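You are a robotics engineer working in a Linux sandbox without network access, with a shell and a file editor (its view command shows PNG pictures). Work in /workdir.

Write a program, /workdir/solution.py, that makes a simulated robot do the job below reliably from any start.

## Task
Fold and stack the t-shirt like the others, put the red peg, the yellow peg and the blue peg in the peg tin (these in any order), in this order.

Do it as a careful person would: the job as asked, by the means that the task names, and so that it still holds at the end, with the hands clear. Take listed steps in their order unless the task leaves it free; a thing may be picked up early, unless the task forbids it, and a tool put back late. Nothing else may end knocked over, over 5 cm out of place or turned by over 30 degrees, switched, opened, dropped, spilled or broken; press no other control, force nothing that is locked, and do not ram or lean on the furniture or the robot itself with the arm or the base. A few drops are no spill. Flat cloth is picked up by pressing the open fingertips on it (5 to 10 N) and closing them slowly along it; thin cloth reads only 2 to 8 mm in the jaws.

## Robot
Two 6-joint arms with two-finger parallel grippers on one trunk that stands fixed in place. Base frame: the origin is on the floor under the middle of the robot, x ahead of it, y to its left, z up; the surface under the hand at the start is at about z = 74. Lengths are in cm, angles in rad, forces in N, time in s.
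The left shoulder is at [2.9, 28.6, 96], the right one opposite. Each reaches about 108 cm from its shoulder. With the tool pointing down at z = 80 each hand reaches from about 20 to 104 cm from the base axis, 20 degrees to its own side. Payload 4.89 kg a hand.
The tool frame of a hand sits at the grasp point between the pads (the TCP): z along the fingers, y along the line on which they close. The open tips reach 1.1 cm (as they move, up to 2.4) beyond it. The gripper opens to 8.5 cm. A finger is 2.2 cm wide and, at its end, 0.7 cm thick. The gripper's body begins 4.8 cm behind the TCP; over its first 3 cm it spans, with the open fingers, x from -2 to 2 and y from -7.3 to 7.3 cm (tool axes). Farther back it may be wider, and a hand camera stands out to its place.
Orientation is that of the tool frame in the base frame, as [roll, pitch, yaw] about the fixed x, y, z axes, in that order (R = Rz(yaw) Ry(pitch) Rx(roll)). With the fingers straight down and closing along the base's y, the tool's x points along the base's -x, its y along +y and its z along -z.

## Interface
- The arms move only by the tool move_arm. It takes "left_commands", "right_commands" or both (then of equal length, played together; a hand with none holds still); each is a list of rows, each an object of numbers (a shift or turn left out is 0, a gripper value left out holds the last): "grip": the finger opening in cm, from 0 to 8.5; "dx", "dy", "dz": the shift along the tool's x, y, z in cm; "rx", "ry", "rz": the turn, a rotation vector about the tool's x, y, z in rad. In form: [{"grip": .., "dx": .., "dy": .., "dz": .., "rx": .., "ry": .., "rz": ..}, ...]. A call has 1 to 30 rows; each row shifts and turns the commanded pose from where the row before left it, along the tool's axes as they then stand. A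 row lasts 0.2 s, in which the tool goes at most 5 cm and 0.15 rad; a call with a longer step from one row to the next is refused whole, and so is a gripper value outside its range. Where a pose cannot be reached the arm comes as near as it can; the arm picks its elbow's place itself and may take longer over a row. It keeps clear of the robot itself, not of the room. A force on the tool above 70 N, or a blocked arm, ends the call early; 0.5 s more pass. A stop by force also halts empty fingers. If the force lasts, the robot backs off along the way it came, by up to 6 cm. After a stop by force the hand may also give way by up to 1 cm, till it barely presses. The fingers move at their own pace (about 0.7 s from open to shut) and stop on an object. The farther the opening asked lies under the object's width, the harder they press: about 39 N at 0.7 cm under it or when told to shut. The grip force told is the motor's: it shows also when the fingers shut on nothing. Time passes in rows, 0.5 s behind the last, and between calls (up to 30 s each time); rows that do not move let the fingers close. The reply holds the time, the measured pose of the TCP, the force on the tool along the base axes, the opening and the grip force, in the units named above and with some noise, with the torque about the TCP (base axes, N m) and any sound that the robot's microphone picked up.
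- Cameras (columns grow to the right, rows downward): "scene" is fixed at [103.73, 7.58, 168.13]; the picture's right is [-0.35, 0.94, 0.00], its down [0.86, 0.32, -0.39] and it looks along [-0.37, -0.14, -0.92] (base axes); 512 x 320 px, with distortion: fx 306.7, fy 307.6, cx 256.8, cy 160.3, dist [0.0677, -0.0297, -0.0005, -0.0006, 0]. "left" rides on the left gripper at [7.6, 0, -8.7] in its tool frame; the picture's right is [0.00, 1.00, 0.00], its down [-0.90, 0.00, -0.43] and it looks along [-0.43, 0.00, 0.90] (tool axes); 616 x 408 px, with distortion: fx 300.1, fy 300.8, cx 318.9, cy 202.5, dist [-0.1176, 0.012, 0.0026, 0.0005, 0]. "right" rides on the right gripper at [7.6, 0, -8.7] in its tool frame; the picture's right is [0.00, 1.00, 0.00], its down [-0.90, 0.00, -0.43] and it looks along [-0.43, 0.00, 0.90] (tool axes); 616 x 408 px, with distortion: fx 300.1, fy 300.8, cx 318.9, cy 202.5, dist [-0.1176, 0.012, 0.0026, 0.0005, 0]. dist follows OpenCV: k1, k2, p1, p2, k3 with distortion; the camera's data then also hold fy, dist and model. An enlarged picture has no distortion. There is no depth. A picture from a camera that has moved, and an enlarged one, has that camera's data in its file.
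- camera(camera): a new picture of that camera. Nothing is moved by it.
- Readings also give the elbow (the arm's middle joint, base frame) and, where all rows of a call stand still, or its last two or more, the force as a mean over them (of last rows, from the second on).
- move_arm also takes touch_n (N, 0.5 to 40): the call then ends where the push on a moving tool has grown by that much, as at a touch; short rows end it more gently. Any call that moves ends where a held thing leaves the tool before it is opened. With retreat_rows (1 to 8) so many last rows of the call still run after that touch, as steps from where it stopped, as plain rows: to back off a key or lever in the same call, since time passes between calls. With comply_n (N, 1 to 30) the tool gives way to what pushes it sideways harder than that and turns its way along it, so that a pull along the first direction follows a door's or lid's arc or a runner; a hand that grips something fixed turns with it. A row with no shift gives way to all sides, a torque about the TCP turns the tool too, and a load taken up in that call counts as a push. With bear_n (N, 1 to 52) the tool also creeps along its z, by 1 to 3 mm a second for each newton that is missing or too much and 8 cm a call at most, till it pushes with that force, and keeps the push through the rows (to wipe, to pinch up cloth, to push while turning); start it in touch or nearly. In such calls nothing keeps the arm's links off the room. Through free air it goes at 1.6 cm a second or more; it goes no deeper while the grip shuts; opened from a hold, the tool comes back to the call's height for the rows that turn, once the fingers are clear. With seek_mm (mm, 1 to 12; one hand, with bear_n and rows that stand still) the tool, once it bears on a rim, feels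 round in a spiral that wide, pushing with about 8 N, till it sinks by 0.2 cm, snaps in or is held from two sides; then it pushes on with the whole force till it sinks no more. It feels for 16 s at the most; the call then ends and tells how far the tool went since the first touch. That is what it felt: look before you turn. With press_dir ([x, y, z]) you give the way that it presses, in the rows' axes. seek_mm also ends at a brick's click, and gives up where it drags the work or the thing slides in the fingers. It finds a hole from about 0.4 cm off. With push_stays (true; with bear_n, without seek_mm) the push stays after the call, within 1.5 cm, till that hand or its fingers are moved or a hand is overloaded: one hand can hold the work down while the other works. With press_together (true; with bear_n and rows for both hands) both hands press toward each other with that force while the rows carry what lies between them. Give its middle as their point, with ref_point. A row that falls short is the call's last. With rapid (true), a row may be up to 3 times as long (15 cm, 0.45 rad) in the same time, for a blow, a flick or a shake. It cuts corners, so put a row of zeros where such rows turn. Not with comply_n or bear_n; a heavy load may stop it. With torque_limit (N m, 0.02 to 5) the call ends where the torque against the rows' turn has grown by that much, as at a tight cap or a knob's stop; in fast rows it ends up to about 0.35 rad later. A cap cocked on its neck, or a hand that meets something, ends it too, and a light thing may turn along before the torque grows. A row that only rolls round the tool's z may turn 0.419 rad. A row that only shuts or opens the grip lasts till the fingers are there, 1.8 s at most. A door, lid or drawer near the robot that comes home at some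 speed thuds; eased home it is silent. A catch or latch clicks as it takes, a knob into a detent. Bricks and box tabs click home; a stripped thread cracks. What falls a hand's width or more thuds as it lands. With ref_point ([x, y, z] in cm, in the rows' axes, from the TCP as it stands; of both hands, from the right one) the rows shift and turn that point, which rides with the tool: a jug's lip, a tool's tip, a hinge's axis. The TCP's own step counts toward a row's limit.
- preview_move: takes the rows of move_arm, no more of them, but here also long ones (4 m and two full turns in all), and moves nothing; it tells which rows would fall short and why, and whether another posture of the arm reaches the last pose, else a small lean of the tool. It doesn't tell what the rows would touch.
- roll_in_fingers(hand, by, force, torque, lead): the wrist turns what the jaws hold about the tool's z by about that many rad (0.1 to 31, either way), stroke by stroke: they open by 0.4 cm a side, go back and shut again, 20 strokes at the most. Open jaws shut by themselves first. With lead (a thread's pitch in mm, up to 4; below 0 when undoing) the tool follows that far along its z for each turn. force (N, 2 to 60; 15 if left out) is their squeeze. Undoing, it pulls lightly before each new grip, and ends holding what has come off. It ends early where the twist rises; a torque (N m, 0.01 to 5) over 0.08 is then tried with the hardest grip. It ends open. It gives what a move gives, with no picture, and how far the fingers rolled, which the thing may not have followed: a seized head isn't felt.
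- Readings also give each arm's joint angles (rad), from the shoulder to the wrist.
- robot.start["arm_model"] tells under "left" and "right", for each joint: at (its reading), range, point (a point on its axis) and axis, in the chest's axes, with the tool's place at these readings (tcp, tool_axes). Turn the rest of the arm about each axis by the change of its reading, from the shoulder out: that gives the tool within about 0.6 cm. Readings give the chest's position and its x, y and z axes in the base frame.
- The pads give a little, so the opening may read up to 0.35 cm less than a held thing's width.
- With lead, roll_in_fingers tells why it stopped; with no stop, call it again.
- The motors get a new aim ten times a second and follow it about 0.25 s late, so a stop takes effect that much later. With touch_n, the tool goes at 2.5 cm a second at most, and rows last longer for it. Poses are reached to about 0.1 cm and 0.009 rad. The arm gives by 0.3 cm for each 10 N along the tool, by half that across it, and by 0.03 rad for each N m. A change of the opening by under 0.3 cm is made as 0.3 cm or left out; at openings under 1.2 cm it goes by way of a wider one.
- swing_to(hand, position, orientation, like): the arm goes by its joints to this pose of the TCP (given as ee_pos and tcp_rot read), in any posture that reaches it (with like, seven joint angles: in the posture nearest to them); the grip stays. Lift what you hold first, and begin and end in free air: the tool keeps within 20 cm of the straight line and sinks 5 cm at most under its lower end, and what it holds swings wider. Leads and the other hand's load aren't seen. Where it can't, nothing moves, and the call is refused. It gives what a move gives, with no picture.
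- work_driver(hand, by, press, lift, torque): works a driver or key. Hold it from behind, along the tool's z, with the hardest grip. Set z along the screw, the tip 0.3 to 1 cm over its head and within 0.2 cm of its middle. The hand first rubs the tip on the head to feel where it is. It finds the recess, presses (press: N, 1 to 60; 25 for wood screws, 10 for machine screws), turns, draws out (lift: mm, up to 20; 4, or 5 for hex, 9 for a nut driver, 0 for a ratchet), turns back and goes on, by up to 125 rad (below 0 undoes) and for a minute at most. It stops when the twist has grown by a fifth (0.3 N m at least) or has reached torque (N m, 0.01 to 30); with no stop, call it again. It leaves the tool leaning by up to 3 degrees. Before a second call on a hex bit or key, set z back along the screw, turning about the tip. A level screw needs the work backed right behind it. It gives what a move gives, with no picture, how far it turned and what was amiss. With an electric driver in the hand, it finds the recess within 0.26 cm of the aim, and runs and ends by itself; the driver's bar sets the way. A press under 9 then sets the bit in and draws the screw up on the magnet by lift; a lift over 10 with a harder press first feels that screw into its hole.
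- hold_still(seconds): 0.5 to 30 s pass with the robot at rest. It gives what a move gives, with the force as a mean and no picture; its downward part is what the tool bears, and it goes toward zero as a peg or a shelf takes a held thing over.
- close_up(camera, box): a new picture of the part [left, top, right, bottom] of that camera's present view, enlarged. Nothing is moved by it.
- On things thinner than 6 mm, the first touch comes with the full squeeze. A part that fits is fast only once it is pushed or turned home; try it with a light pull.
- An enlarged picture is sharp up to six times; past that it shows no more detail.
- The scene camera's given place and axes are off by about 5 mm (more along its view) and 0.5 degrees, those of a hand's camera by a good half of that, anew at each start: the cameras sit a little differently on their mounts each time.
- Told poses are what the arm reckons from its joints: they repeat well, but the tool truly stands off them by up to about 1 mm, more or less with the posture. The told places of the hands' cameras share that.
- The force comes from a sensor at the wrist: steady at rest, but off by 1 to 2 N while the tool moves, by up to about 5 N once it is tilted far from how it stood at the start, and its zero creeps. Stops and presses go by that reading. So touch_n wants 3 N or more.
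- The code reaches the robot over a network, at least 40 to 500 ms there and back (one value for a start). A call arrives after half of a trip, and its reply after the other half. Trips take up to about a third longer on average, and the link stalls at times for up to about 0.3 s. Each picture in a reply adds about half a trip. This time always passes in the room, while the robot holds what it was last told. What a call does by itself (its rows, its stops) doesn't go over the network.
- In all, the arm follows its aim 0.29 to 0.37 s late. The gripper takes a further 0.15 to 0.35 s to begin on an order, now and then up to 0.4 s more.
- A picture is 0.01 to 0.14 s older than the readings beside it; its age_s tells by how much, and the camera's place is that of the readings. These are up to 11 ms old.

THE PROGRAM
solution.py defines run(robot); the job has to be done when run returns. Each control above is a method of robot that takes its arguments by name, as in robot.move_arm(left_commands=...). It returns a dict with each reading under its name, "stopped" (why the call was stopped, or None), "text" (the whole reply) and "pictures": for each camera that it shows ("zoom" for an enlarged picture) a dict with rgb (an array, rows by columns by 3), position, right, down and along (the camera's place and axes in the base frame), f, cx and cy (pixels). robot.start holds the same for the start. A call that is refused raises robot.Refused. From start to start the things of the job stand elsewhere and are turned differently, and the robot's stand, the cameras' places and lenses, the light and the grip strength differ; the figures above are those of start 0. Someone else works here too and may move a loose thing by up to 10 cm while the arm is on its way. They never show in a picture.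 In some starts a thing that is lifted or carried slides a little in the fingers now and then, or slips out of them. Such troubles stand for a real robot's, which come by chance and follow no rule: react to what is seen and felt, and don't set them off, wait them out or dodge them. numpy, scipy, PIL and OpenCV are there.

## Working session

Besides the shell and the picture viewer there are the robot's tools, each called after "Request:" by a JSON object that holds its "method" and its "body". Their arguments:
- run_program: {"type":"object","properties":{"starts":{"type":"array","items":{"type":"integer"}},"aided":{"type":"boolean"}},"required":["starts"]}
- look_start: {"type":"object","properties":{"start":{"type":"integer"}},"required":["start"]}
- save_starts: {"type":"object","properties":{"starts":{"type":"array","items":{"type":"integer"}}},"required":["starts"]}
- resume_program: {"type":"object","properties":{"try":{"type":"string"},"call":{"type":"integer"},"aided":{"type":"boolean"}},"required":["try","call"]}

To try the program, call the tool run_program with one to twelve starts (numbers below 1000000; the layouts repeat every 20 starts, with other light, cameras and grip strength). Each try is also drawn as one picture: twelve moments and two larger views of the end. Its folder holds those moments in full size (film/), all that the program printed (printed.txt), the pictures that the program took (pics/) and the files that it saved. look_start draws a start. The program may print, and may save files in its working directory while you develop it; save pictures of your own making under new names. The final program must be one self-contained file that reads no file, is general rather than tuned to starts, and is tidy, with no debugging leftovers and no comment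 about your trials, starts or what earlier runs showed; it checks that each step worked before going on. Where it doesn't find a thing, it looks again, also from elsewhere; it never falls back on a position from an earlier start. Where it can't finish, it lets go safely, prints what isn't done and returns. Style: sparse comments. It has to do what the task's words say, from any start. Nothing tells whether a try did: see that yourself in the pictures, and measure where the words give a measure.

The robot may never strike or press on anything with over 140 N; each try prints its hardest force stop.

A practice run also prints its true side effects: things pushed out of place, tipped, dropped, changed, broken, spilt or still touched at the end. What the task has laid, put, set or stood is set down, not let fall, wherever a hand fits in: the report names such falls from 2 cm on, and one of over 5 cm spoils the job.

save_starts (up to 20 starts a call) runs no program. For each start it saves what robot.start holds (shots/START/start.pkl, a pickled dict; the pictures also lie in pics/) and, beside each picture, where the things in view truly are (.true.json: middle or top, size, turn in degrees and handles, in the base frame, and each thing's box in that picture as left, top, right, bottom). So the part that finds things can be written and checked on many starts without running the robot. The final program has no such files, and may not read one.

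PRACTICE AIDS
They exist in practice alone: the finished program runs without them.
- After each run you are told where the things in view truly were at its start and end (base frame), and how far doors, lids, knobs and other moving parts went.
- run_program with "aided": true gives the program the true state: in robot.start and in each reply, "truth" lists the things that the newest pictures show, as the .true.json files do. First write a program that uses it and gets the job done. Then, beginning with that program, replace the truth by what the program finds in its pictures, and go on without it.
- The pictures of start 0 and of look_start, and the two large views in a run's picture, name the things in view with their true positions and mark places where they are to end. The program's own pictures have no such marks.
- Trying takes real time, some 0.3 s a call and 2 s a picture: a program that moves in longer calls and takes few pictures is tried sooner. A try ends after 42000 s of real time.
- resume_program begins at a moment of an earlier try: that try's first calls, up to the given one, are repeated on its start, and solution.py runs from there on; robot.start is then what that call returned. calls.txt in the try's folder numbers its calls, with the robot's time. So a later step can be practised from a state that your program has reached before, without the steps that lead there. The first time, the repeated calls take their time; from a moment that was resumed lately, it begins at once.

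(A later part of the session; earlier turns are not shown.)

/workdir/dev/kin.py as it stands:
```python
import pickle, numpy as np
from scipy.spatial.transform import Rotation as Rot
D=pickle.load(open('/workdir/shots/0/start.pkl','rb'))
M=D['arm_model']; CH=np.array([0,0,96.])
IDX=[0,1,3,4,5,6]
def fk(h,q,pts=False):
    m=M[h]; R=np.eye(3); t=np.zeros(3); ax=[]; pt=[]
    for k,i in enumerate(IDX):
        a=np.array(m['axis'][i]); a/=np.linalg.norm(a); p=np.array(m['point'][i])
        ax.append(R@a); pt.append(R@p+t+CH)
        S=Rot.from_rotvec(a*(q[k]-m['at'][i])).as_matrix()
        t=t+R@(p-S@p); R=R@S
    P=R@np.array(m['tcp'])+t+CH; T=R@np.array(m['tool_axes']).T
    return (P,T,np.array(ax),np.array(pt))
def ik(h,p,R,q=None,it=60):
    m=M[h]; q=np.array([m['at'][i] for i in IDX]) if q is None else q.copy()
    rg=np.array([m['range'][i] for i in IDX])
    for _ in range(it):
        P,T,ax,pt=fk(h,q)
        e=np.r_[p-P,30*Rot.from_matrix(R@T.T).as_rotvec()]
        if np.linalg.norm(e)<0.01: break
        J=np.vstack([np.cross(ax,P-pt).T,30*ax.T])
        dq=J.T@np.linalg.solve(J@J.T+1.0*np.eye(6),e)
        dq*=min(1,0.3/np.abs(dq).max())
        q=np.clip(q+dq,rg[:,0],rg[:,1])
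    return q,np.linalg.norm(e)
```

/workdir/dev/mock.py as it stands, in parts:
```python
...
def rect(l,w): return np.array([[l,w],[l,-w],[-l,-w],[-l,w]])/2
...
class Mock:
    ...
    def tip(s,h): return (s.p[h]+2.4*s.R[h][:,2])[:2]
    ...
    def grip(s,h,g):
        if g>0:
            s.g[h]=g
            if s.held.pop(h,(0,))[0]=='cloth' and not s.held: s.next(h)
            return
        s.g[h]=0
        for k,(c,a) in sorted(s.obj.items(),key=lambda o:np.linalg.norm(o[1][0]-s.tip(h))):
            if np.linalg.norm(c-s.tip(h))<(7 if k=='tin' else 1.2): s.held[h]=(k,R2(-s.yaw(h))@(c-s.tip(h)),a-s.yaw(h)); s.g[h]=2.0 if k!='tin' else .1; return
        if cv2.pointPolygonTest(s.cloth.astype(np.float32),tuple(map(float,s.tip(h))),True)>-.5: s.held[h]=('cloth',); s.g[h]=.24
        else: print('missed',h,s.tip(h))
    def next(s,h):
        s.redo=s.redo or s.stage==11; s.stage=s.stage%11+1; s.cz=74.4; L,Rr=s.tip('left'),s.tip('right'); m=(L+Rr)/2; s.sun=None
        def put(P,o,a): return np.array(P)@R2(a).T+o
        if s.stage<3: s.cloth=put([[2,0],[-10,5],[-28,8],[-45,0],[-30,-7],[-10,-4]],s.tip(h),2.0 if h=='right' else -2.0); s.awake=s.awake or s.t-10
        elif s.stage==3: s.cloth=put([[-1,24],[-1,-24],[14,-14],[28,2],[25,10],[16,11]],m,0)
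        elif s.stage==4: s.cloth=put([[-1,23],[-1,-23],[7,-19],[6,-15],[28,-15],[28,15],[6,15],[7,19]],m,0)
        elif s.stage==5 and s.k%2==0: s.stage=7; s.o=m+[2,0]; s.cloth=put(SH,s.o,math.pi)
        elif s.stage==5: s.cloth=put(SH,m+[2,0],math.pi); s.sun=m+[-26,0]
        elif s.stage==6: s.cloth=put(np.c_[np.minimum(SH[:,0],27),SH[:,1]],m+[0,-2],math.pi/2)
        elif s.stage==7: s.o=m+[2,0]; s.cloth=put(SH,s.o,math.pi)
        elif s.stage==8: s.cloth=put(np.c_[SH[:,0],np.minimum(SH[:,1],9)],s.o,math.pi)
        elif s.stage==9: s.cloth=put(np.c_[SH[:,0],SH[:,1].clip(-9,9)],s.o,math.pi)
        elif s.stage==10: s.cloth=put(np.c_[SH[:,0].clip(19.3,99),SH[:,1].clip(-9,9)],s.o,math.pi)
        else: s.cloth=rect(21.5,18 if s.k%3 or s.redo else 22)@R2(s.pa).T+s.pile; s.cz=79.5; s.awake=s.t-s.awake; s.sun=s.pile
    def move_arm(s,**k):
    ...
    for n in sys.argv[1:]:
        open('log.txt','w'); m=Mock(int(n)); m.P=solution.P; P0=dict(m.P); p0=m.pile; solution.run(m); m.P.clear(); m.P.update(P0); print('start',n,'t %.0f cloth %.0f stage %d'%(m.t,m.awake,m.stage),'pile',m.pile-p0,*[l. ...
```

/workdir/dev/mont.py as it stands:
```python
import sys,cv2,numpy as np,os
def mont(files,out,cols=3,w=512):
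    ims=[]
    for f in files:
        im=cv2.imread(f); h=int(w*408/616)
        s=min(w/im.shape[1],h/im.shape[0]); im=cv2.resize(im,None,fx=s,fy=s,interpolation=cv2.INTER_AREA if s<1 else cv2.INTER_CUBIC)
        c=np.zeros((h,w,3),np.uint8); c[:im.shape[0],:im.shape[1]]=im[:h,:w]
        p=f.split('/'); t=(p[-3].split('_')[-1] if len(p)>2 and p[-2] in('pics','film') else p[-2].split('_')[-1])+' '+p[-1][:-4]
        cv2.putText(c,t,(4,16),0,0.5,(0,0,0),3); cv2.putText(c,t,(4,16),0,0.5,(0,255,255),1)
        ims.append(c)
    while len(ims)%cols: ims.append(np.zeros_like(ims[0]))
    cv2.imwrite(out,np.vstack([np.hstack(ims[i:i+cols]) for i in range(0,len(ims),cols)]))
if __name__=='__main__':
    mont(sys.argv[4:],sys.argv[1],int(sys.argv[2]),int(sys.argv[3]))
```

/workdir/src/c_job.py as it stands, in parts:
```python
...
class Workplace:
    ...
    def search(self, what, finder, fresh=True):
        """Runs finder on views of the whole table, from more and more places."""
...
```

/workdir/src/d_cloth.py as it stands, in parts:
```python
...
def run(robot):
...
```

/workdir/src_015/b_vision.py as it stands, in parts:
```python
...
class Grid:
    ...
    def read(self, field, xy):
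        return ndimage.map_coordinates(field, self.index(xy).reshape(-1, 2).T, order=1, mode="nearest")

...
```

```bash
cd /workdir && python3 - <<'E'
p='dev/mock.py'; s=open(p).read()
s=s.replace("s.g[h]=.24","s.g[h]=.55")
s=s.replace("s.redo=s.redo or s.stage==11; s.stage=s.stage%11+1;","s.redo=s.redo or s.stage==11; s.flipped=getattr(s,'flipped',False) or s.stage==5; s.stage={5:2,11:0}.get(s.stage,s.stage+1);")
s=s.replace("        if s.stage<3: s.cloth","        if s.stage==0: s.cloth=np.array([[1.4,12.8],[-10.7,1.8],[-5,-8.5],[8.8,-4.8],[7,6]])+s.tip(h)\n        elif s.stage<3: s.cloth")
s=s.replace("s.stage==5 and s.k%2==0","s.stage==5 and (s.k%2==0 or s.flipped)")
s=s.replace("s.P=","s.P=").replace("m.P=solution.P;","m.P=getattr(solution,'P',{});")
s=s.replace("solution.run(m);","getattr(solution,'_VARIANTS',{}).clear(); solution.run(m);")
s=s.replace("rect(21.5,18 if s.k%3 or s.redo else 22)","rect(21.8,18 if s.k%3 or s.redo else 22)")
open(p,'w').write(s)
E
for k in "4 11 3" "0 5 9" "12 18 1" "2 6 8" "10 13 14 16"; do (mkdir -p /tmp/mock; python3 dev/mock.py $k 2>&1 | grep -v missed | cut -c1-170 > "/tmp/m_${k// /_}.txt") & done; wait; cat /tmp/m_*.txt
```

```text
call 129 stage 10 right err 0.0 dq 0.26 [ 55.9 -31.3  82.4] [-0.1  0.6  2.5  3.9  1.4 -1.7]
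call 233 stage 10 right err 0.0 dq 0.26 [ 55.8 -31.3  82.4] [-0.1  0.6  2.5  3.9  1.4 -1.7]
start 0 t 513 cloth 272 stage 11 pile [0. 0.]
call 45 stage 0 left err 0.0 dq 0.67 [ 80.5  -0.  100.4] [ 0.4  1.   0.4  1.4  1.6 -0.2]
call 179 stage 10 arms 13 apart
call 180 stage 11 arms 13 apart
start 5 t 415 cloth 226 stage 11 pile [0.1 0. ]
call 164 stage 10 right err 0.0 dq 0.26 [ 56.8 -30.8  82.4] [-0.1  0.6  2.5  3.9  1.5 -1.7]
call 268 stage 10 right err 0.0 dq 0.25 [ 56.9 -30.8  82.4] [-0.1  0.6  2.5  3.9  1.5 -1.7]
start 9 t 596 cloth 273 stage 11 pile [-0.   0.1] dock shift [-24.  27.] dock shift [-9. 36.] park peg yellow left [58.5 33. ] 3 park peg red left [87.5 24. ] 3.95 park p
call 198 stage 11 right err 0.0 dq 0.02 [ 43.5 -41.3  76.7] [-0.3  0.2  2.5  2.8  1.6 -0.3]
call 199 stage 11 right err 0.0 dq 0.00 [ 43.5 -41.3  76.7] [-0.3  0.2  2.5  2.8  1.6 -0.3]
start 10 t 355 cloth 154 stage 11 pile [-0.1  0.1]
call 166 stage 10 right err 0.0 dq 0.25 [ 53.3 -30.   82.4] [ 0.1  0.6  2.5  3.9  1.7 -1.4]
call 178 stage 11 right err 0.0 dq 0.15 [ 46.5 -43.1  80.6] [-0.4  0.2  2.5  2.9  1.5 -0.2]
call 179 stage 11 right err 0.0 dq 0.02 [ 46.5 -43.1  75.6] [-0.4  0.4  2.6  3.1  1.5 -0.2]
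start 13 t 405 cloth 224 stage 11 pile [0.  0.1]
call 141 stage 10 right err 0.0 dq 0.24 [ 53.1 -31.4  82.4] [ 0.1  0.6  2.5  3.9  1.9 -1.3]
call 153 stage 11 right err 0.0 dq 0.16 [ 44.7 -43.2  80.6] [-0.4  0.1  2.6  2.8  1.6 -0.1]
call 154 stage 11 right err 0.0 dq 0.02 [ 44.7 -43.2  75.6] [-0.4  0.3  2.6  3.1  1.6 -0.1]
start 14 t 370 cloth 153 stage 11 pile [-0.   0.2] dock shift [-24.  27.] dock shift [-9. 36.] park peg yellow left [58.5 33. ] 3 park peg red left [87.5 24. ] 3.95 park 
start 16 t 302 cloth 151 stage 11 pile [-0.   0.2] dock shift [-6.  9.] park peg red left [57.5 39.5] 4.71 park peg yellow left [94.5 27.5] 4 park peg blue left [53.5 48.
call 141 stage 10 right err 0.0 dq 0.26 [ 55.1 -29.9  82.4] [-0.   0.6  2.5  3.9  1.5 -1.6]
call 245 stage 10 right err 0.0 dq 0.26 [ 55.  -29.9  82.4] [-0.   0.6  2.5  3.9  1.5 -1.6]
start 12 t 572 cloth 288 stage 11 pile [-0.2 -0. ]
call 250 stage 11 right err 0.0 dq 0.65 [ 86.8 -48.3 110.4] [-0.2  0.9  0.4  1.3  1.6 -0.2]
call 252 stage 11 right err 0.0 dq 0.65 [ 72.3 -41.7  87.6] [-0.2  0.5  1.8  2.4  1.6  0.2]
start 18 t 545 cloth 271 stage 11 pile [-0.1  0.1] dock shift [0. 9.] park peg red left [69.5 34.5] 3.97 park peg yellow left [54.5 34.5] 3 park peg blue left [75.5 43.5]
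call 154 stage 10 right err 0.0 dq 0.24 [ 50.9 -31.2  82.4] [ 0.1  0.6  2.6  3.9  1.9 -1.2]
call 166 stage 11 right err 0.0 dq 0.15 [ 45.  -34.2  80.6] [-0.1  0.2  2.5  2.9  1.6  0.2]
call 167 stage 11 right err 0.0 dq 0.02 [ 45.  -34.2  75.6] [-0.1  0.4  2.6  3.1  1.6  0.2]
call 175 stage 11 right err 0.0 dq 0.61 [ 85.8 -49.1 110.4] [-0.3  0.8  0.5  1.3  1.6 -0.2]
start 1 t 389 cloth 225 stage 11 pile [-0.1  0. ]
start 2 t 294 cloth 152 stage 11 pile [0. 0.] dock shift [-15.  33.] park tin [103.  -8.] 1.61 dock shift [-12.  15.] park peg red left [78.5 34. ] 4.36 dock shift [ 0. 3
start 6 t 514 cloth 266 stage 11 pile [0.1 0.2] dock shift [-0. 12.] park tin [95.  8.] 2.45 park peg red left [54. 32.] 3.95 park peg yellow left [87. 24.] 3.9 dock shif
call 129 stage 10 arms 12 apart
call 130 stage 11 arms 12 apart
start 8 t 300 cloth 151 stage 11 pile [ 0. -0.] dock shift [-24.  27.] dock shift [-9. 36.] park peg yellow left [58.5 33. ] 3 park peg red left [87.5 24. ] 3.95 park peg
call 141 stage 10 right err 0.0 dq 0.26 [ 55.1 -29.5  82.4] [-0.   0.6  2.5  3.9  1.6 -1.6]
start 4 t 364 cloth 153 stage 11 pile [-0.1 -0.1]
call 176 stage 10 right err 0.0 dq 0.19 [ 52.6 -32.1  82.6] [-0.2  0.4  2.6  3.6  1.4 -1.8]
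start 11 t 413 cloth 225 stage 11 pile [-0.  0.] park peg red left [64.5 32.5] 4.45 park peg yellow left [89.5 39.5] 2
call 157 stage 10 right err 0.0 dq 0.25 [ 55.5 -36.4  82.4] [-0.4  0.6  2.6  3.9  1.1 -2. ]
call 261 stage 10 right err 0.0 dq 0.25 [ 55.4 -36.4  82.4] [-0.4  0.6  2.6  3.9  1.1 -2. ]
start 3 t 588 cloth 256 stage 11 pile [-0.1 -0. ] dock shift [-24.  27.] dock shift [-9. 36.] park peg yellow left [58.5 33. ] 3 park peg red left [87.5 24. ] 3.95 park p
```

Request:
{"method": "run_program", "body": {"starts": [1,13,15,3,9,2,6,8,16], "aided": true}}

```text
start 1: the program ran to its end; ended at 593 s after 294 calls; force stops 0; side effects: none; picture: runs/016_start1/film.png
truly, at the start (base frame, cm): green t-shirt middle [82.7, -13.8, 77.0], its own corners (two of the hem, then the upper outer ends) [[79.1, -13.0, 74.1], [79.5, -7.1, 74.2], [78.0, -11.0, 76.3], [86.1, -13.5, 74.1]], the middle of its top edge [85.4, -7.2, 74.3], 21% lying open; red peg middle [86.4, 4.2, 74.8], turned 170.0 degrees; tin top [94.6, 19.6, 74.4], turned -79.0 degrees; yellow peg middle [57.9, 8.3, 74.8], turned 70.0 degrees; blue peg middle [83.1, 37.1, 74.8], turned -158.0 degrees; peg tin middle [94.6, 19.6, 76.2], turned -79.0 degrees
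truly, at the end (base frame, cm): green t-shirt middle [85.7, -49.5, 79.5], its own corners (two of the hem, then the upper outer ends) [[95.8, -47.2, 78.9], [89.8, -56.8, 78.9], [91.4, -55.4, 78.9], [90.7, -50.6, 79.2]], the middle of its top edge [96.7, -52.9, 78.2], 31% lying open; red peg middle [95.2, 16.1, 75.2], turned -169.0 degrees; tin top [94.6, 19.6, 74.4], turned -79.0 degrees; yellow peg middle [93.9, 22.2, 75.2], turned -171.0 degrees; blue peg middle [94.4, 19.4, 75.2], turned -169.0 degrees

start 13: the program ran to its end; ended at 588 s after 235 calls; force stops 0; side effects: wl tee is still touched; picture: runs/016_start13/film.png
truly, at the start (base frame, cm): green t-shirt middle [81.9, -17.5, 77.0], its own corners (two of the hem, then the upper outer ends) [[78.2, -17.8, 74.1], [76.8, -12.1, 74.2], [76.5, -16.2, 76.3], [85.0, -16.2, 74.1]], the middle of its top edge [82.5, -10.3, 74.3], 21% lying open; red peg middle [74.8, 37.5, 74.8], turned -175.0 degrees; tin top [88.1, 22.0, 74.4], turned -82.0 degrees; yellow peg middle [55.0, 19.7, 74.8], turned 160.0 degrees; blue peg middle [68.0, 19.4, 74.8], turned 95.0 degrees; folded blue t-shirt middle [74.5, -48.5, 77.1], turned -100.0 degrees; peg tin middle [88.1, 22.0, 76.2], turned -82.0 degrees
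truly, at the end (base frame, cm): green t-shirt middle [52.9, 6.0, 75.1], its own corners (two of the hem, then the upper outer ends) [[65.6, -1.3, 74.5], [47.5, -20.1, 74.2], [65.1, -0.6, 74.0], [47.6, 23.2, 76.2]], the middle of its top edge [50.9, 14.8, 74.3], 36% lying open; red peg middle [74.8, 37.5, 74.8], turned -175.0 degrees; tin top [93.3, 22.1, 74.4], turned -80.0 degrees; yellow peg middle [55.4, 33.1, 74.8], turned -179.0 degrees; blue peg middle [60.8, 42.1, 74.8], turned -180.0 degrees; peg tin middle [93.3, 22.1, 76.2], turned -80.0 degrees
stopped by dev limit

start 15: the program ran to its end; ended at 674 s after 337 calls; force stops 0; side effects: none; picture: runs/016_start15/film.png
truly, at the start (base frame, cm): green t-shirt middle [74.0, -28.1, 77.0], its own corners (two of the hem, then the upper outer ends) [[70.7, -26.5, 74.1], [72.4, -20.8, 74.2], [70.1, -24.3, 76.3], [77.4, -28.5, 74.1]], the middle of its top edge [78.2, -22.2, 74.3], 21% lying open; red peg middle [67.2, 14.7, 74.8], turned -67.0 degrees; tin top [91.7, 3.2, 74.4], turned -84.0 degrees; yellow peg middle [75.5, 9.6, 74.8], turned 33.0 degrees; blue peg middle [83.4, 24.4, 74.8], turned -150.0 degrees
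truly, at the end (base frame, cm): green t-shirt middle [76.7, -55.4, 79.5], its own corners (two of the hem, then the upper outer ends) [[80.7, -48.0, 80.0], [87.0, -58.5, 79.2], [85.8, -58.8, 79.6], [79.9, -53.4, 80.7]], the middle of its top edge [87.3, -48.9, 78.5], 31% lying open; red peg middle [91.6, -0.2, 75.2], turned 4.0 degrees; tin top [91.8, 3.2, 74.4], turned -85.0 degrees; yellow peg middle [91.1, 6.1, 75.2], turned 4.0 degrees; blue peg middle [91.2, 2.9, 75.2], turned -175.0 degrees

start 3: the program ran to its end; ended at 639 s after 273 calls; force stops 0; side effects: wl pile was pushed out of place; wl tee is still touched; picture: runs/016_start3/film.png
truly, at the start (base frame, cm): green t-shirt middle [90.2, -12.9, 77.0], its own corners (two of the hem, then the upper outer ends) [[86.6, -13.0, 74.1], [85.5, -7.2, 74.2], [85.0, -11.3, 76.3], [93.5, -11.8, 74.1]], the middle of its top edge [91.3, -5.8, 74.3], 21% lying open; red peg middle [71.1, 34.0, 74.8], turned 71.0 degrees; tin top [82.3, 33.8, 74.4], turned -88.0 degrees; yellow peg middle [65.1, 13.7, 74.8], turned -141.0 degrees; blue peg middle [84.3, 10.2, 74.8], turned 168.0 degrees; peg tin middle [82.3, 33.8, 76.2], turned -88.0 degrees
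truly, at the end (base frame, cm): green t-shirt middle [81.0, -21.8, 93.1], its own corners (two of the hem, then the upper outer ends) [[79.5, -17.0, 84.8], [81.5, -27.4, 84.6], [82.2, -24.3, 87.8], [79.9, -23.4, 86.1]], the middle of its top edge [83.1, -22.0, 81.2], 11% lying open; red peg middle [71.1, 34.0, 74.8], turned 71.0 degrees; tin top [83.1, 35.4, 74.4], turned -90.0 degrees; yellow peg middle [58.2, 32.5, 74.8], turned -180.0 degrees; blue peg middle [97.1, 24.5, 74.8], turned 179.0 degrees; folded blue t-shirt middle [67.5, -26.1, 77.1], turned -74.0 degrees; folded yellow t-shirt middle [68.9, -26.0, 75.0], turned -77.0 degrees
stopped by dev limit

start 9: the program ran to its end; ended at 526 s after 222 calls; force stops 0; side effects: none; picture: runs/016_start9/film.png
truly, at the start (base frame, cm): green t-shirt middle [83.2, -22.7, 77.0], its own corners (two of the hem, then the upper outer ends) [[79.5, -22.2, 74.1], [79.3, -16.3, 74.2], [78.2, -20.3, 76.3], [86.5, -22.0, 74.1]], the middle of its top edge [85.3, -15.8, 74.3], 21% lying open; red peg middle [59.0, 21.0, 74.8], turned 47.0 degrees; tin top [95.8, 9.2, 74.4], turned -90.0 degrees; yellow peg middle [55.0, -15.4, 74.8], turned 140.0 degrees; blue peg middle [70.3, 1.5, 74.8], turned -87.0 degrees
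truly, at the end (base frame, cm): green t-shirt middle [55.1, 1.7, 74.7], its own corners (two of the hem, then the upper outer ends) [[75.5, -13.3, 74.2], [72.3, 17.4, 74.2], [43.8, 19.9, 74.9], [48.1, -22.7, 74.9]], the middle of its top edge [55.6, 2.2, 74.6], 65% lying open; red peg middle [87.6, 24.4, 74.8], turned 0.0 degrees; tin top [95.8, 9.2, 74.4], turned -90.0 degrees; yellow peg middle [45.9, -38.5, 74.8], turned -180.0 degrees; blue peg middle [70.0, 30.5, 74.8], turned -1.0 degrees
stopped by dev limit

start 2: the program ran to its end; ended at 550 s after 254 calls; force stops 0; side effects: none; picture: runs/016_start2/film.png
truly, at the start (base frame, cm): green t-shirt middle [78.3, -19.5, 77.0], its own corners (two of the hem, then the upper outer ends) [[74.7, -18.7, 74.1], [75.0, -12.8, 74.2], [73.6, -16.8, 76.3], [81.7, -19.1, 74.1]], the middle of its top edge [81.0, -12.8, 74.3], 21% lying open; red peg middle [71.5, 31.1, 74.8], turned 85.0 degrees; tin top [94.5, 14.5, 74.4], turned -126.0 degrees; yellow peg middle [67.8, 41.4, 74.8], turned 78.0 degrees; blue peg middle [77.5, 17.3, 74.8], turned 61.0 degrees
truly, at the end (base frame, cm): green t-shirt middle [84.9, -38.2, 79.6], its own corners (two of the hem, then the upper outer ends) [[90.7, -29.7, 78.3], [95.1, -40.0, 78.6], [90.9, -37.2, 79.6], [88.0, -36.5, 79.8]], the middle of its top edge [95.2, -33.7, 78.3], 29% lying open; red peg middle [92.0, 10.9, 75.2], turned 146.0 degrees; tin top [94.1, 13.9, 74.4], turned -125.0 degrees; yellow peg middle [95.3, 16.3, 75.2], turned 145.0 degrees; blue peg middle [93.9, 13.3, 75.2], turned -34.0 degrees

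start 6: the program ran to its end; ended at 402 s after 208 calls; force stops 0; side effects: none; picture: runs/016_start6/film.png
truly, at the start (base frame, cm): green t-shirt middle [74.6, -11.4, 77.0], its own corners (two of the hem, then the upper outer ends) [[70.9, -11.1, 74.1], [70.4, -5.3, 74.2], [69.5, -9.3, 76.3], [77.9, -10.5, 74.1]], the middle of its top edge [76.3, -4.3, 74.3], 21% lying open; red peg middle [57.2, 23.0, 74.8], turned -47.0 degrees; tin top [85.3, 7.6, 74.4], turned -82.0 degrees; yellow peg middle [65.1, -0.4, 74.8], turned 16.0 degrees; blue peg middle [68.4, 35.0, 74.8], turned 32.0 degrees; folded blue t-shirt middle [67.3, -40.4, 77.1], turned -99.0 degrees; folded yellow t-shirt middle [68.2, -41.9, 75.0], turned -102.0 degrees
truly, at the end (base frame, cm): green t-shirt middle [67.2, -39.6, 79.7], its own corners (two of the hem, then the upper outer ends) [[75.4, -38.8, 80.7], [73.6, -45.9, 80.0], [72.1, -37.9, 79.8], [69.2, -43.3, 79.0]], the middle of its top edge [77.3, -41.7, 78.3], 26% lying open; red peg middle [85.8, 4.2, 75.2], turned 10.0 degrees; tin top [85.3, 7.5, 74.4], turned -80.0 degrees; yellow peg middle [84.7, 10.6, 75.2], turned 11.0 degrees; blue peg middle [85.4, 7.5, 75.2], turned 5.0 degrees

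start 8: the program ran to its end; ended at 356 s after 180 calls; force stops 0; side effects: none; picture: runs/016_start8/film.png
truly, at the start (base frame, cm): green t-shirt middle [82.3, -10.5, 77.0], its own corners (two of the hem, then the upper outer ends) [[78.9, -9.1, 74.1], [80.2, -3.4, 74.2], [78.1, -7.0, 76.3], [85.7, -10.7, 74.1]], the middle of its top edge [86.1, -4.3, 74.3], 21% lying open; red peg middle [69.8, 29.8, 74.8], turned 1.0 degrees; tin top [92.7, 31.8, 74.4], turned -70.0 degrees; yellow peg middle [63.0, 17.6, 74.8], turned 104.0 degrees; blue peg middle [75.6, 20.2, 74.8], turned -18.0 degrees
truly, at the end (base frame, cm): green t-shirt middle [76.6, -37.9, 79.6], its own corners (two of the hem, then the upper outer ends) [[79.9, -30.5, 80.5], [85.2, -38.2, 79.8], [84.0, -37.7, 79.9], [80.3, -36.7, 78.8]], the middle of its top edge [85.4, -31.2, 78.3], 28% lying open; red peg middle [94.0, 28.1, 75.2], turned 20.0 degrees; tin top [92.7, 31.7, 74.4], turned -70.0 degrees; yellow peg middle [91.6, 34.4, 75.2], turned -160.0 degrees; blue peg middle [92.7, 31.2, 75.2], turned 22.0 degrees

start 16: the program ran to its end; ended at 648 s after 268 calls; force stops 0; side effects: wl pile was pushed out of place; wl tee is still touched; picture: runs/016_start16/film.png
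truly, at the start (base frame, cm): green t-shirt middle [72.0, -5.2, 77.0], its own corners (two of the hem, then the upper outer ends) [[69.3, -2.7, 74.1], [72.5, 2.2, 74.2], [69.3, -0.4, 76.3], [75.1, -6.6, 74.1]], the middle of its top edge [77.7, -0.8, 74.3], 21% lying open; red peg middle [61.1, 9.3, 74.8], turned 86.0 degrees; tin top [77.2, 42.6, 74.4], turned 50.0 degrees; yellow peg middle [85.6, 18.8, 74.8], turned 148.0 degrees; blue peg middle [53.4, 11.6, 74.8], turned 146.0 degrees; folded blue t-shirt middle [73.9, -29.8, 77.1], turned -86.0 degrees; folded yellow t-shirt middle [75.2, -30.3, 75.0], turned -89.0 degrees; peg tin middle [77.2, 42.6, 76.2], turned 50.0 degrees
truly, at the end (base frame, cm): green t-shirt middle [86.2, -13.8, 92.6], its own corners (two of the hem, then the upper outer ends) [[84.4, -10.9, 82.8], [85.3, -16.8, 83.4], [85.5, -21.2, 87.2], [86.0, -11.2, 86.1]], the middle of its top edge [87.5, -13.5, 80.9], 8% lying open; red peg middle [58.6, 39.4, 74.8], turned 179.0 degrees; tin top [81.5, 42.4, 74.4], turned 50.0 degrees; yellow peg middle [94.4, 25.5, 74.8], turned -180.0 degrees; blue peg middle [48.5, 47.4, 74.8], turned -180.0 degrees; folded blue t-shirt middle [73.1, -14.8, 77.1], turned -87.0 degrees; folded yellow t-shirt middle [74.5, -15.4, 75.0], turned -89.0 degrees
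stopped by dev limit
```

```bash
cd /workdir && cat > dev/summ.py <<'E'
import re,glob,sys
for d in sorted(glob.glob(f'/workdir/runs/{sys.argv[1]}_start*')):
    L=open(d+'/log.txt').read().splitlines(); print('==',d.split('/')[-1],'real',sum(int(x) for l in L for x in re.findall(r' r=(\d+)',l)))
    line=''
    for l in L:
        l=l.replace(' top 74.0','').replace(' 0.0x0.0','')
        if l.startswith('cloth'): w=l.split(); line+=f' {w[-1][3:]}:{w[1]}'+('*' if float(w[2])>3 else '')
        elif l.startswith('fit'): line+=' (fit %s)'%' '.join(l.split()[-2:])
        elif l.startswith('put down'): line+=' PUT'+l[8:]
        elif 'STOP' in l and 'as much as was asked' not in l: line+=' STOP'+l.split()[0]
        elif l.startswith(('strip','bundle','crease','stacked','untid','failed','FAULT','Traceback','draw to')):
            if line: print('  ',line)
            line=''; print('  ',l[:130])
    print('  ',line)
E
python3 dev/summ.py 016
```

```text
== 016_start1 real 11335
    01:297 02:518 03:540 04:874 05:1077 (fit 6.49 34.56) 06:1400 (fit 1.04 73.94) 07:1071 08:704
   strip Box(64.1,-0.9 -180deg 42.8x18.2)
    09:404
   bundle Box(53.2,-0.8 -180deg 23.5x18.5) 0.50
   draw to Box(65.0,-29.3 -20deg 21.8x17.9 top 78.0)
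   crease 4.14 0.76 0.76
   stacked [-11.8  -9.6] [12.3 10.6] Box(65.1,-29.2 -14deg 23.1x20.4) 0.65 0.92 31.16 [-0.8  0.7] map10
   untidiness 1.58
    11:425* PUT ['right'] 12:280
   draw to Box(86.4,-49.7 -20deg 21.8x17.9 top 78.0)
    13:271 14:425 15:416 16:947* 17:1055 (fit 6.84 36.31) 18:1360 (fit 1.03 40.00) 19:1059 20:722
   strip Box(63.4,-1.4 -179deg 44.0x17.9)
    21:380
   bundle Box(52.0,-1.6 -180deg 22.5x17.8) 0.00
   draw to Box(65.0,-29.3 -20deg 21.8x17.9 top 78.0)
   crease 3.14 0.61 0.63
   stacked [-11.1 -10.5] [11.8 10.2] Box(65.5,-29.4 -21deg 22.9x20.7) 0.47 0.91 32.32 [-1.6  0.5] map22
   untidiness 0.70
   
== 016_start13 real 13074
    01:274 02:471 03:468 04:886 05:1069 (fit 6.77 34.81) 06:1308 (fit 0.63 33.94) 07:1025 08:655
   strip Box(62.9,-1.6 -176deg 41.6x17.3)
    09:354
   bundle Box(52.0,-2.6 -177deg 22.1x17.1) 0.23
   draw to Box(65.2,-28.7 -10deg 21.6x18.0 top 78.1)
   crease 2.85 0.60 0.72
   FAULT ['stack', 0, 0.6, ['left']]
   failed
    PUT ['right'] 10:218
   draw to Box(74.0,-48.4 -10deg 21.6x18.0 top 78.1)
    11:214 12:414* 13:380 14:675 15:835 16:1081 17:838 18:1050 (fit 6.58 29.44) 19:1264* (fit 0.55 31.94) 20:592 21:530
== 016_start15 real 12709
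    01:305 02:593 03:516 04:862 05:1099 (fit 6.22 40.50) 06:1411 (fit 1.69 61.94) 07:1058 08:692
   strip Box(67.8,0.2 177deg 42.4x17.4)
    09:364
   bundle Box(57.1,0.8 177deg 22.4x17.6) 0.29
   draw to Box(65.9,-31.5 27deg 22.2x18.1 top 78.1)
   crease 2.80 0.67 0.61
   FAULT ['stack', 0, 0.75, ['left', 'right']]
   failed
    PUT [] 10:239 PUT [] 11:254 PUT ['right'] 12:281
   draw to Box(78.0,-55.7 27deg 22.2x18.1 top 78.1)
    13:278 14:386 15:468 16:953 17:1084 (fit 6.35 43.25) 18:1400* (fit 1.34 65.56) 19:603* 20:1046 (fit 7.34 21.44) 21:1340 (fit 1.31 39.81) 22:1048 23:732
   strip Box(67.6,-0.8 -180deg 43.2x18.5)
    24:396
   bundle Box(56.5,-0.8 -180deg 22.5x18.5) 0.00
   draw to Box(65.9,-31.5 27deg 22.2x18.1 top 78.1)
   crease 2.81 0.55 0.72
   stacked [-12.6 -10.5] [11.7 10. ] Box(65.9,-32.1 27deg 24.3x20.5) 0.63 0.91 36.92 [-2.3  1.2] map25
   untidiness 0.53
   
== 016_start16 real 13026
    01:289 02:498 03:532 04:896 05:1072 (fit 6.73 38.12) 06:1321 (fit 1.41 12.69) 07:1277 (fit 0.60 33.62) 08:973 09:670
   strip Box(64.5,3.9 -174deg 42.1x18.9)
    10:371
   bundle Box(54.1,2.8 -173deg 22.3x19.1) 1.47
   draw to Box(67.0,-20.9 4deg 21.2x17.6 top 78.1)
   crease 4.12 0.68 0.68
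   stacked [-10.9  -9.7] [11.1 10. ] Box(67.4,-21.1 4deg 22.1x19.7) 1.41 0.86 31.04 [-2.2  1. ] map11
   untidiness 0.94
    12:350* PUT ['right'] 13:267
   draw to Box(73.6,-29.5 4deg 21.2x17.6 top 78.1)
    14:255 15:315* 16:481* 17:749 18:1059 19:917* 20:1049 (fit 6.96 28.56) 21:1347 (fit 1.54 36.31) 22:1016 23:675
   strip Box(64.4,6.1 -179deg 44.0x16.3)
    24:346
   bundle Box(52.7,6.1 -176deg 22.1x16.7) 0.23
   draw to Box(72.6,-14.5 4deg 21.2x17.6 top 78.1)
   crease 3.87 0.81 0.81
   
== 016_start2 real 10140
    01:293 02:497 03:568 04:492 05:1150 06:951 07:1029 (fit 7.60 30.50) 08:1311* (fit 1.04 42.94) 09:503 (fit 12.78 0.00) 10:974* (fit 6.34 0.00) 11:1261 (fit 0.59 35.56) 12:976 13:702
   strip Box(62.9,-0.2 179deg 40.5x18.8)
    14:393
   bundle Box(53.1,0.2 177deg 22.2x19.5) 0.37
   draw to Box(75.9,-20.1 27deg 21.3x17.5 top 78.1)
   crease 3.20 0.64 0.60
   crease 4.20 0.68 0.56
   stacked [-10.4 -10.1] [11.9 10.5] Box(76.6,-19.6 26deg 22.2x20.6) 0.45 0.90 34.88 [-2.4  0.5] map15
   untidiness 0.71
   
== 016_start3 real 13137
    STOP#30 01:286 02:470 03:461 04:534 05:1078 06:888 07:1036 (fit 7.35 32.81) 08:1315* (fit 0.90 50.75) 09:601* 10:626 11:633 12:644 13:935 (fit 9.29 18.31) 14:1276 (fit 1.13 30.56) 15:446 16:840 17:1034 (fit 7.99 31.19) 18:1381* (fit 1.49 45.19) 19:572* 20:1029 (fit 7.57 16.25) 21:1339 (fit 1.10 54.25) 22:1023 23:701
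   strip Box(71.4,0.2 176deg 42.5x19.4)
    24:386
   bundle Box(60.8,1.0 176deg 22.1x19.4) 0.45
   draw to Box(67.5,-26.9 17deg 22.0x18.0 top 77.9)
   crease 2.80 0.43 0.65
   
== 016_start6 real 6424
    01:295 02:498 03:553 04:878 05:1064 (fit 6.84 32.12) 06:1374 (fit 0.61 74.12) 07:1039 08:677
   strip Box(63.4,-1.2 178deg 42.4x17.7)
    09:364
   bundle Box(52.7,-0.7 179deg 21.7x17.8) 0.13
   draw to Box(69.5,-25.5 -8deg 21.5x17.8 top 78.0)
   crease 2.80 0.56 0.53
   crease 3.80 0.53 0.53
   stacked [-10.   -9.9] [12.1  9.7] Box(70.4,-25.6 -13deg 21.7x18.9) 0.35 0.90 33.48 [-2.3  0.7] map10
   untidiness 0.52
   
== 016_start8 real 5912
    01:293 02:507 03:528 04:852 05:1048 (fit 7.49 35.56) 06:1337 (fit 0.77 42.81) 07:1038 08:693
   strip Box(63.5,0.6 179deg 42.2x18.0)
    09:374
   bundle Box(53.1,0.8 180deg 22.2x18.0) 0.25
   draw to Box(70.5,-28.5 36deg 21.7x17.7 top 78.1)
   crease 3.83 0.73 0.73
   stacked [-10.9  -9.6] [11.5  9.9] Box(70.6,-28.4 35deg 22.4x19.5) 0.32 0.92 34.04 [-2.   0.4] map10
   untidiness 0.21
   
== 016_start9 real 13003
    01:287 02:521 03:454 04:701 05:1062* 06:806 07:1083* 08:792 09:607* 10:524* 11:758* 12:584 13:851* 14:1024 (fit 7.93 34.06) 15:1285 (fit 0.81 36.62) 16:512 17:479 18:664 19:987* 20:737
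```

```bash
cd /workdir && cat > dev/stk.py <<'E'
# stk.py out run... : strip, bundle, stack zooms + the hand view for every stack
import sys,glob,subprocess
F=[]
for d in sys.argv[2:]:
    z=sorted(glob.glob(f'/workdir/runs/{d}/pics/*_zoom.png')); L=[l for l in open(f'/workdir/runs/{d}/log.txt') if ' peek' in l or l.startswith('stacked')]
    k=0
    for l in L:
        if l.startswith('stacked'): F+=z[k-3:k+1]+[z[k][:-12]+'%03d_right.png'%(int(z[k][-12:-9])-1)]
        else: k+=1
import os
F=[f if os.path.exists(f) else F[i-1] for i,f in enumerate(F)]
subprocess.run(['python3','/workdir/dev/mont.py',sys.argv[1],'5','380']+F)
E
python3 dev/stk.py v/a.png 016_start{1,15,16,2,6,8}
```

```text
(no output)
```

View /workdir/v/a.png

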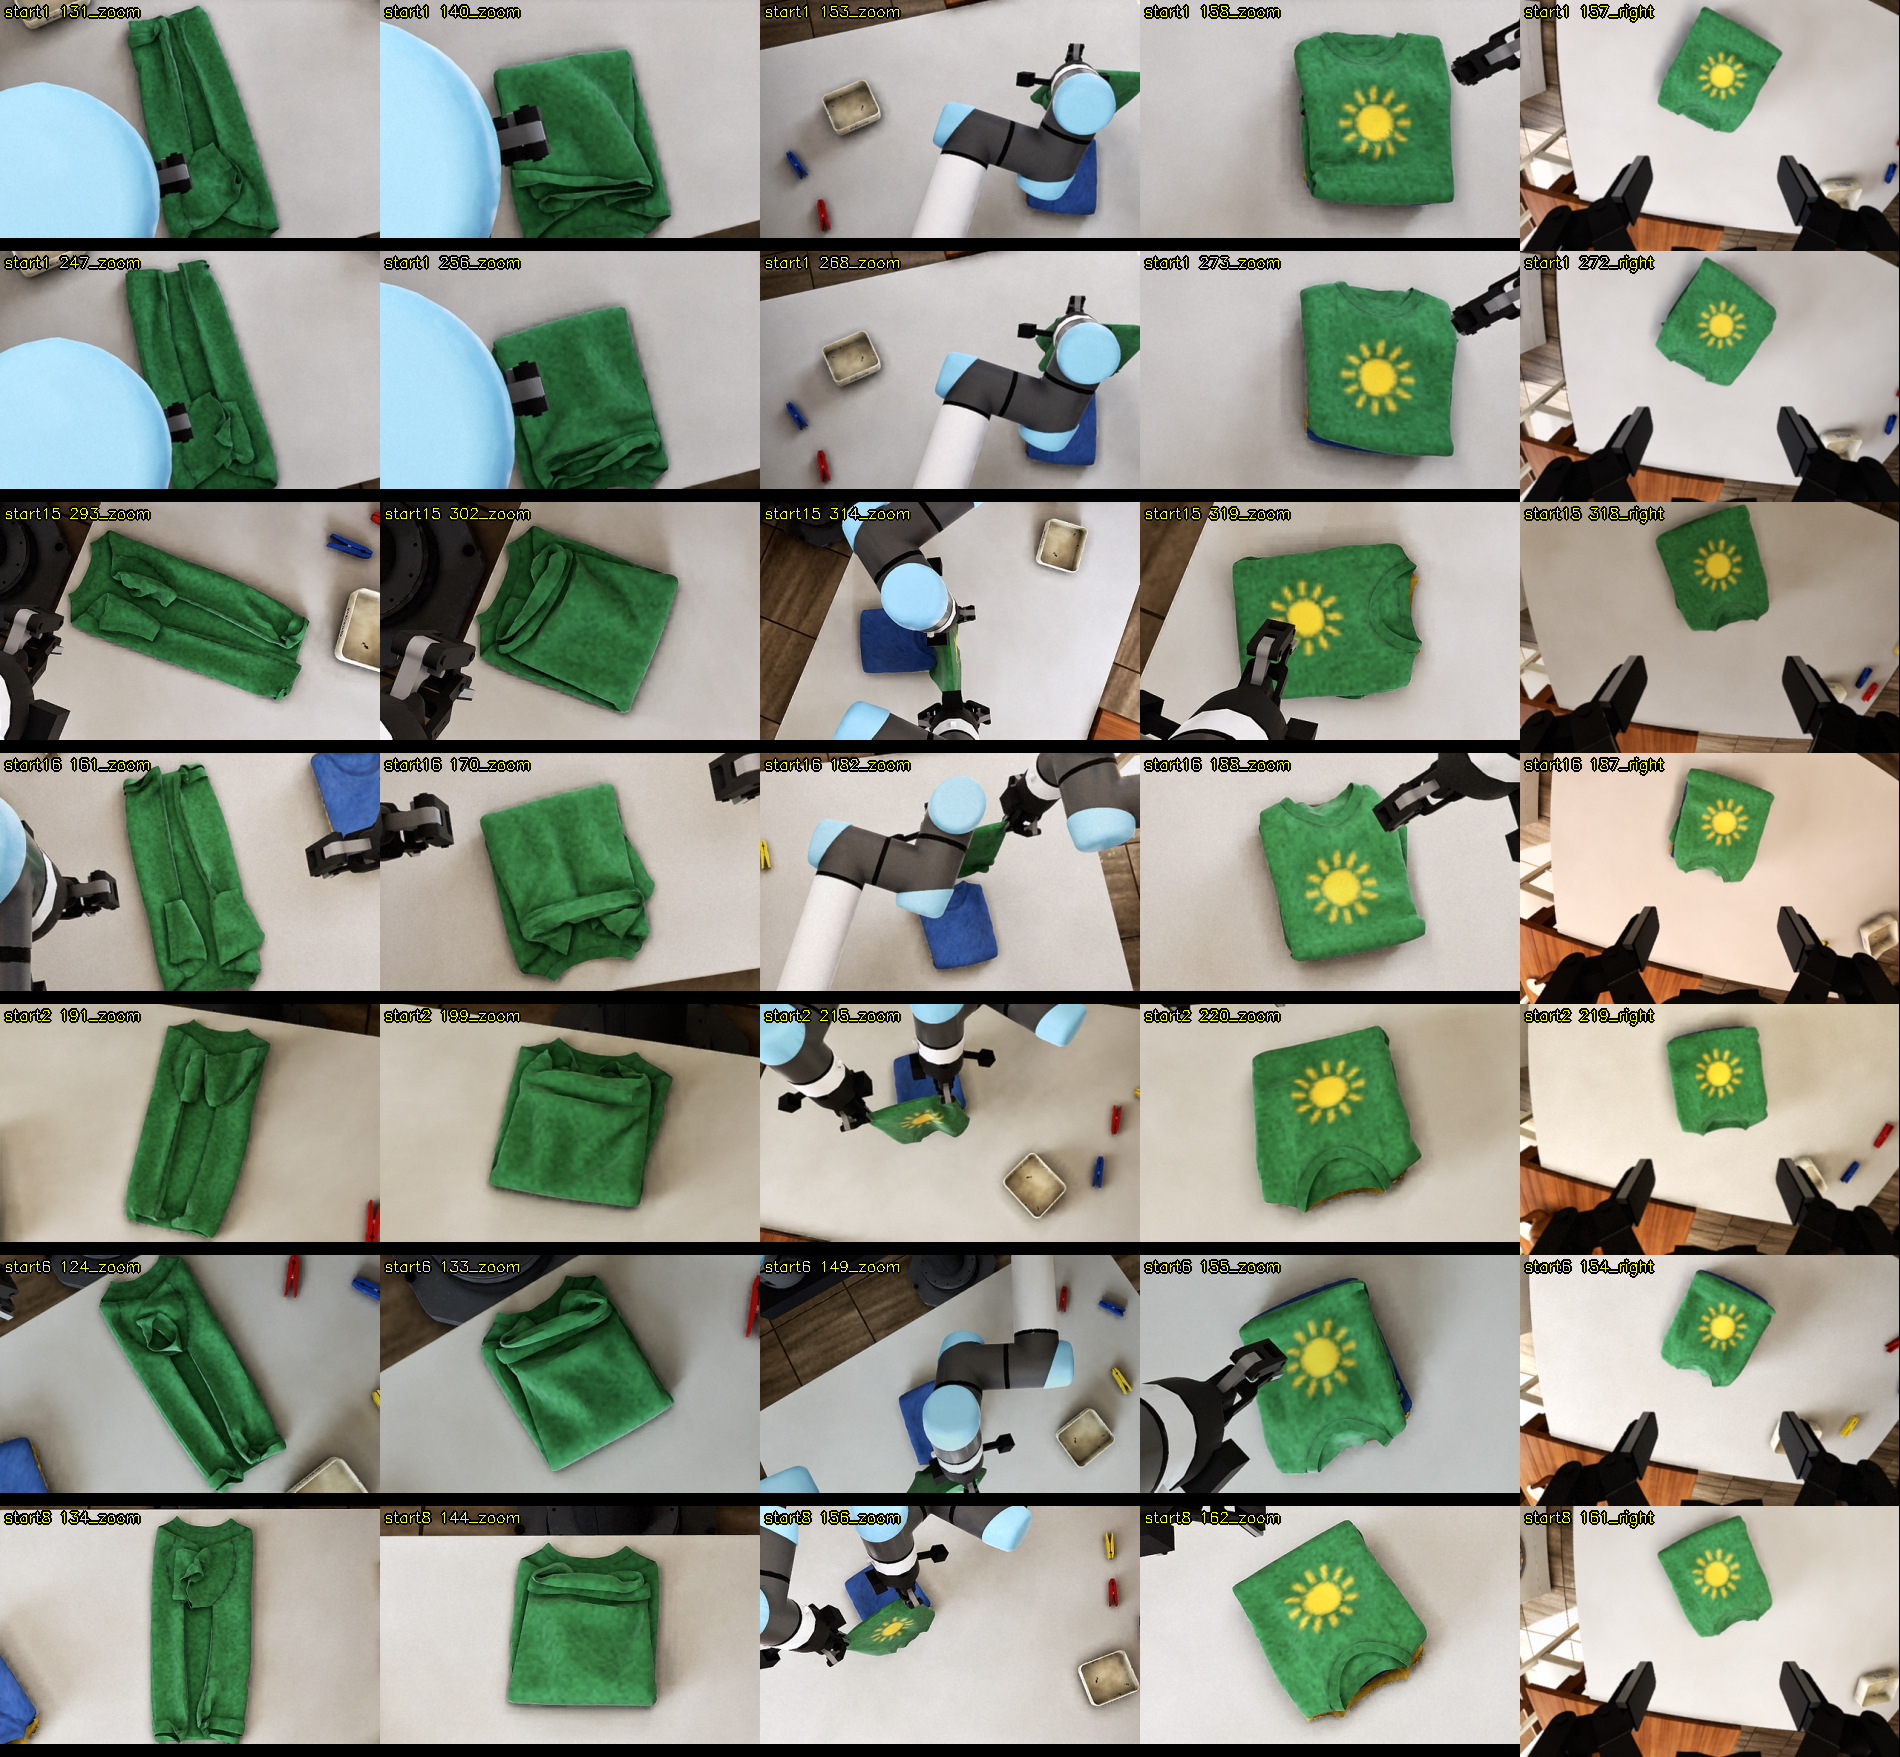

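```bash
cd /workdir && grep -n "STOP" runs/016_start3/log.txt | grep -v "as much as was asked" | cut -c1-300; cat > dev/seq.py <<'E'
# seq.py out cols run:lo-hi ... : maps with the pinch spots that followed
import sys,re,glob,cv2,numpy as np
out,cols=sys.argv[1],int(sys.argv[2]); ims=[]
for a in sys.argv[3:]:
    d,_,sel=a.partition(':'); lo,hi=map(int,sel.split('-')); L=open(f'/workdir/runs/{d}/log.txt').read().splitlines()
    sv=[l for l in L if l.startswith('survey')][0].split(); far=min(float(sv[1])+43,90); mid=float(sv[3])
    for i,l in enumerate(L):
        if l.startswith('cloth') and lo<=int(l[-2:])<=hi:
            im=cv2.imread(f'/workdir/runs/{d}/map{l[-2:]}.png'); im=im[:,im.shape[1]//2:].copy()
            cx,cy=map(float,re.search(r'\[(.*)\]',l).group(1).split())
            m=((im[...,0]==255)&(im[...,1]==0)&(im[...,2]==255)); g=((im[...,1]>1.25*im[...,2])&(im[...,1]>1.2*im[...,0])&(im[...,1]>25)).astype(np.uint8)
            at=np.array([far-22,mid])
            r=np.argwhere(m).mean(0); guess=np.array([cx,cy])+(r-[168,200])/4
            if np.linalg.norm(guess-at)>5: at=guess
            f=im.astype(float); G=f[...,1]; k=g>0; f[k]=np.clip(((G[k]/np.median(G[k])-1)*1.6+1)[:,None]*[90,160,90],0,255); sun=(im[...,2]>1.8*im[...,0].astype(int)+15)&(im[...,1]>150); f[sun]=(0,220,255); im=f.astype(np.uint8)
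            for n in L[i+1:i+6]:
                if n.startswith('pinch'):
                    for h,x,y in re.findall(r'(left|right):\[(\S+) (\S+)',n): cv2.circle(im,(int(200-4*(float(y)-at[1])),int(168-4*(float(x)-at[0]))),5,(255,0,0) if h=='left' else (0,0,255),2)
                    break
            im=np.ascontiguousarray(im[60:300,70:330]); cv2.putText(im,d.split('start')[1]+':'+l[-2:],(2,12),0,.45,(0,0,255),1); ims.append(im)
    while len(ims)%cols: ims.append(np.zeros_like(ims[0]))
cv2.imwrite(out,np.vstack([np.hstack(ims[i:i+cols]) for i in range(0,len(ims),cols)]))
E
python3 dev/seq.py v/a.png 7 016_start9:1-20 016_start3:1-14 016_start2:1-7
```

```text
43:  #30 t=63.2 r=11 move 9 {left:[59.0 32.5 76.7|0.00|0.00 0.00]} l(e=0.2 g=0.00 F=[0 0 0]) STOP stopped in row 9 (left hand): the held thing left the tool; the commanded pose is now the 
```

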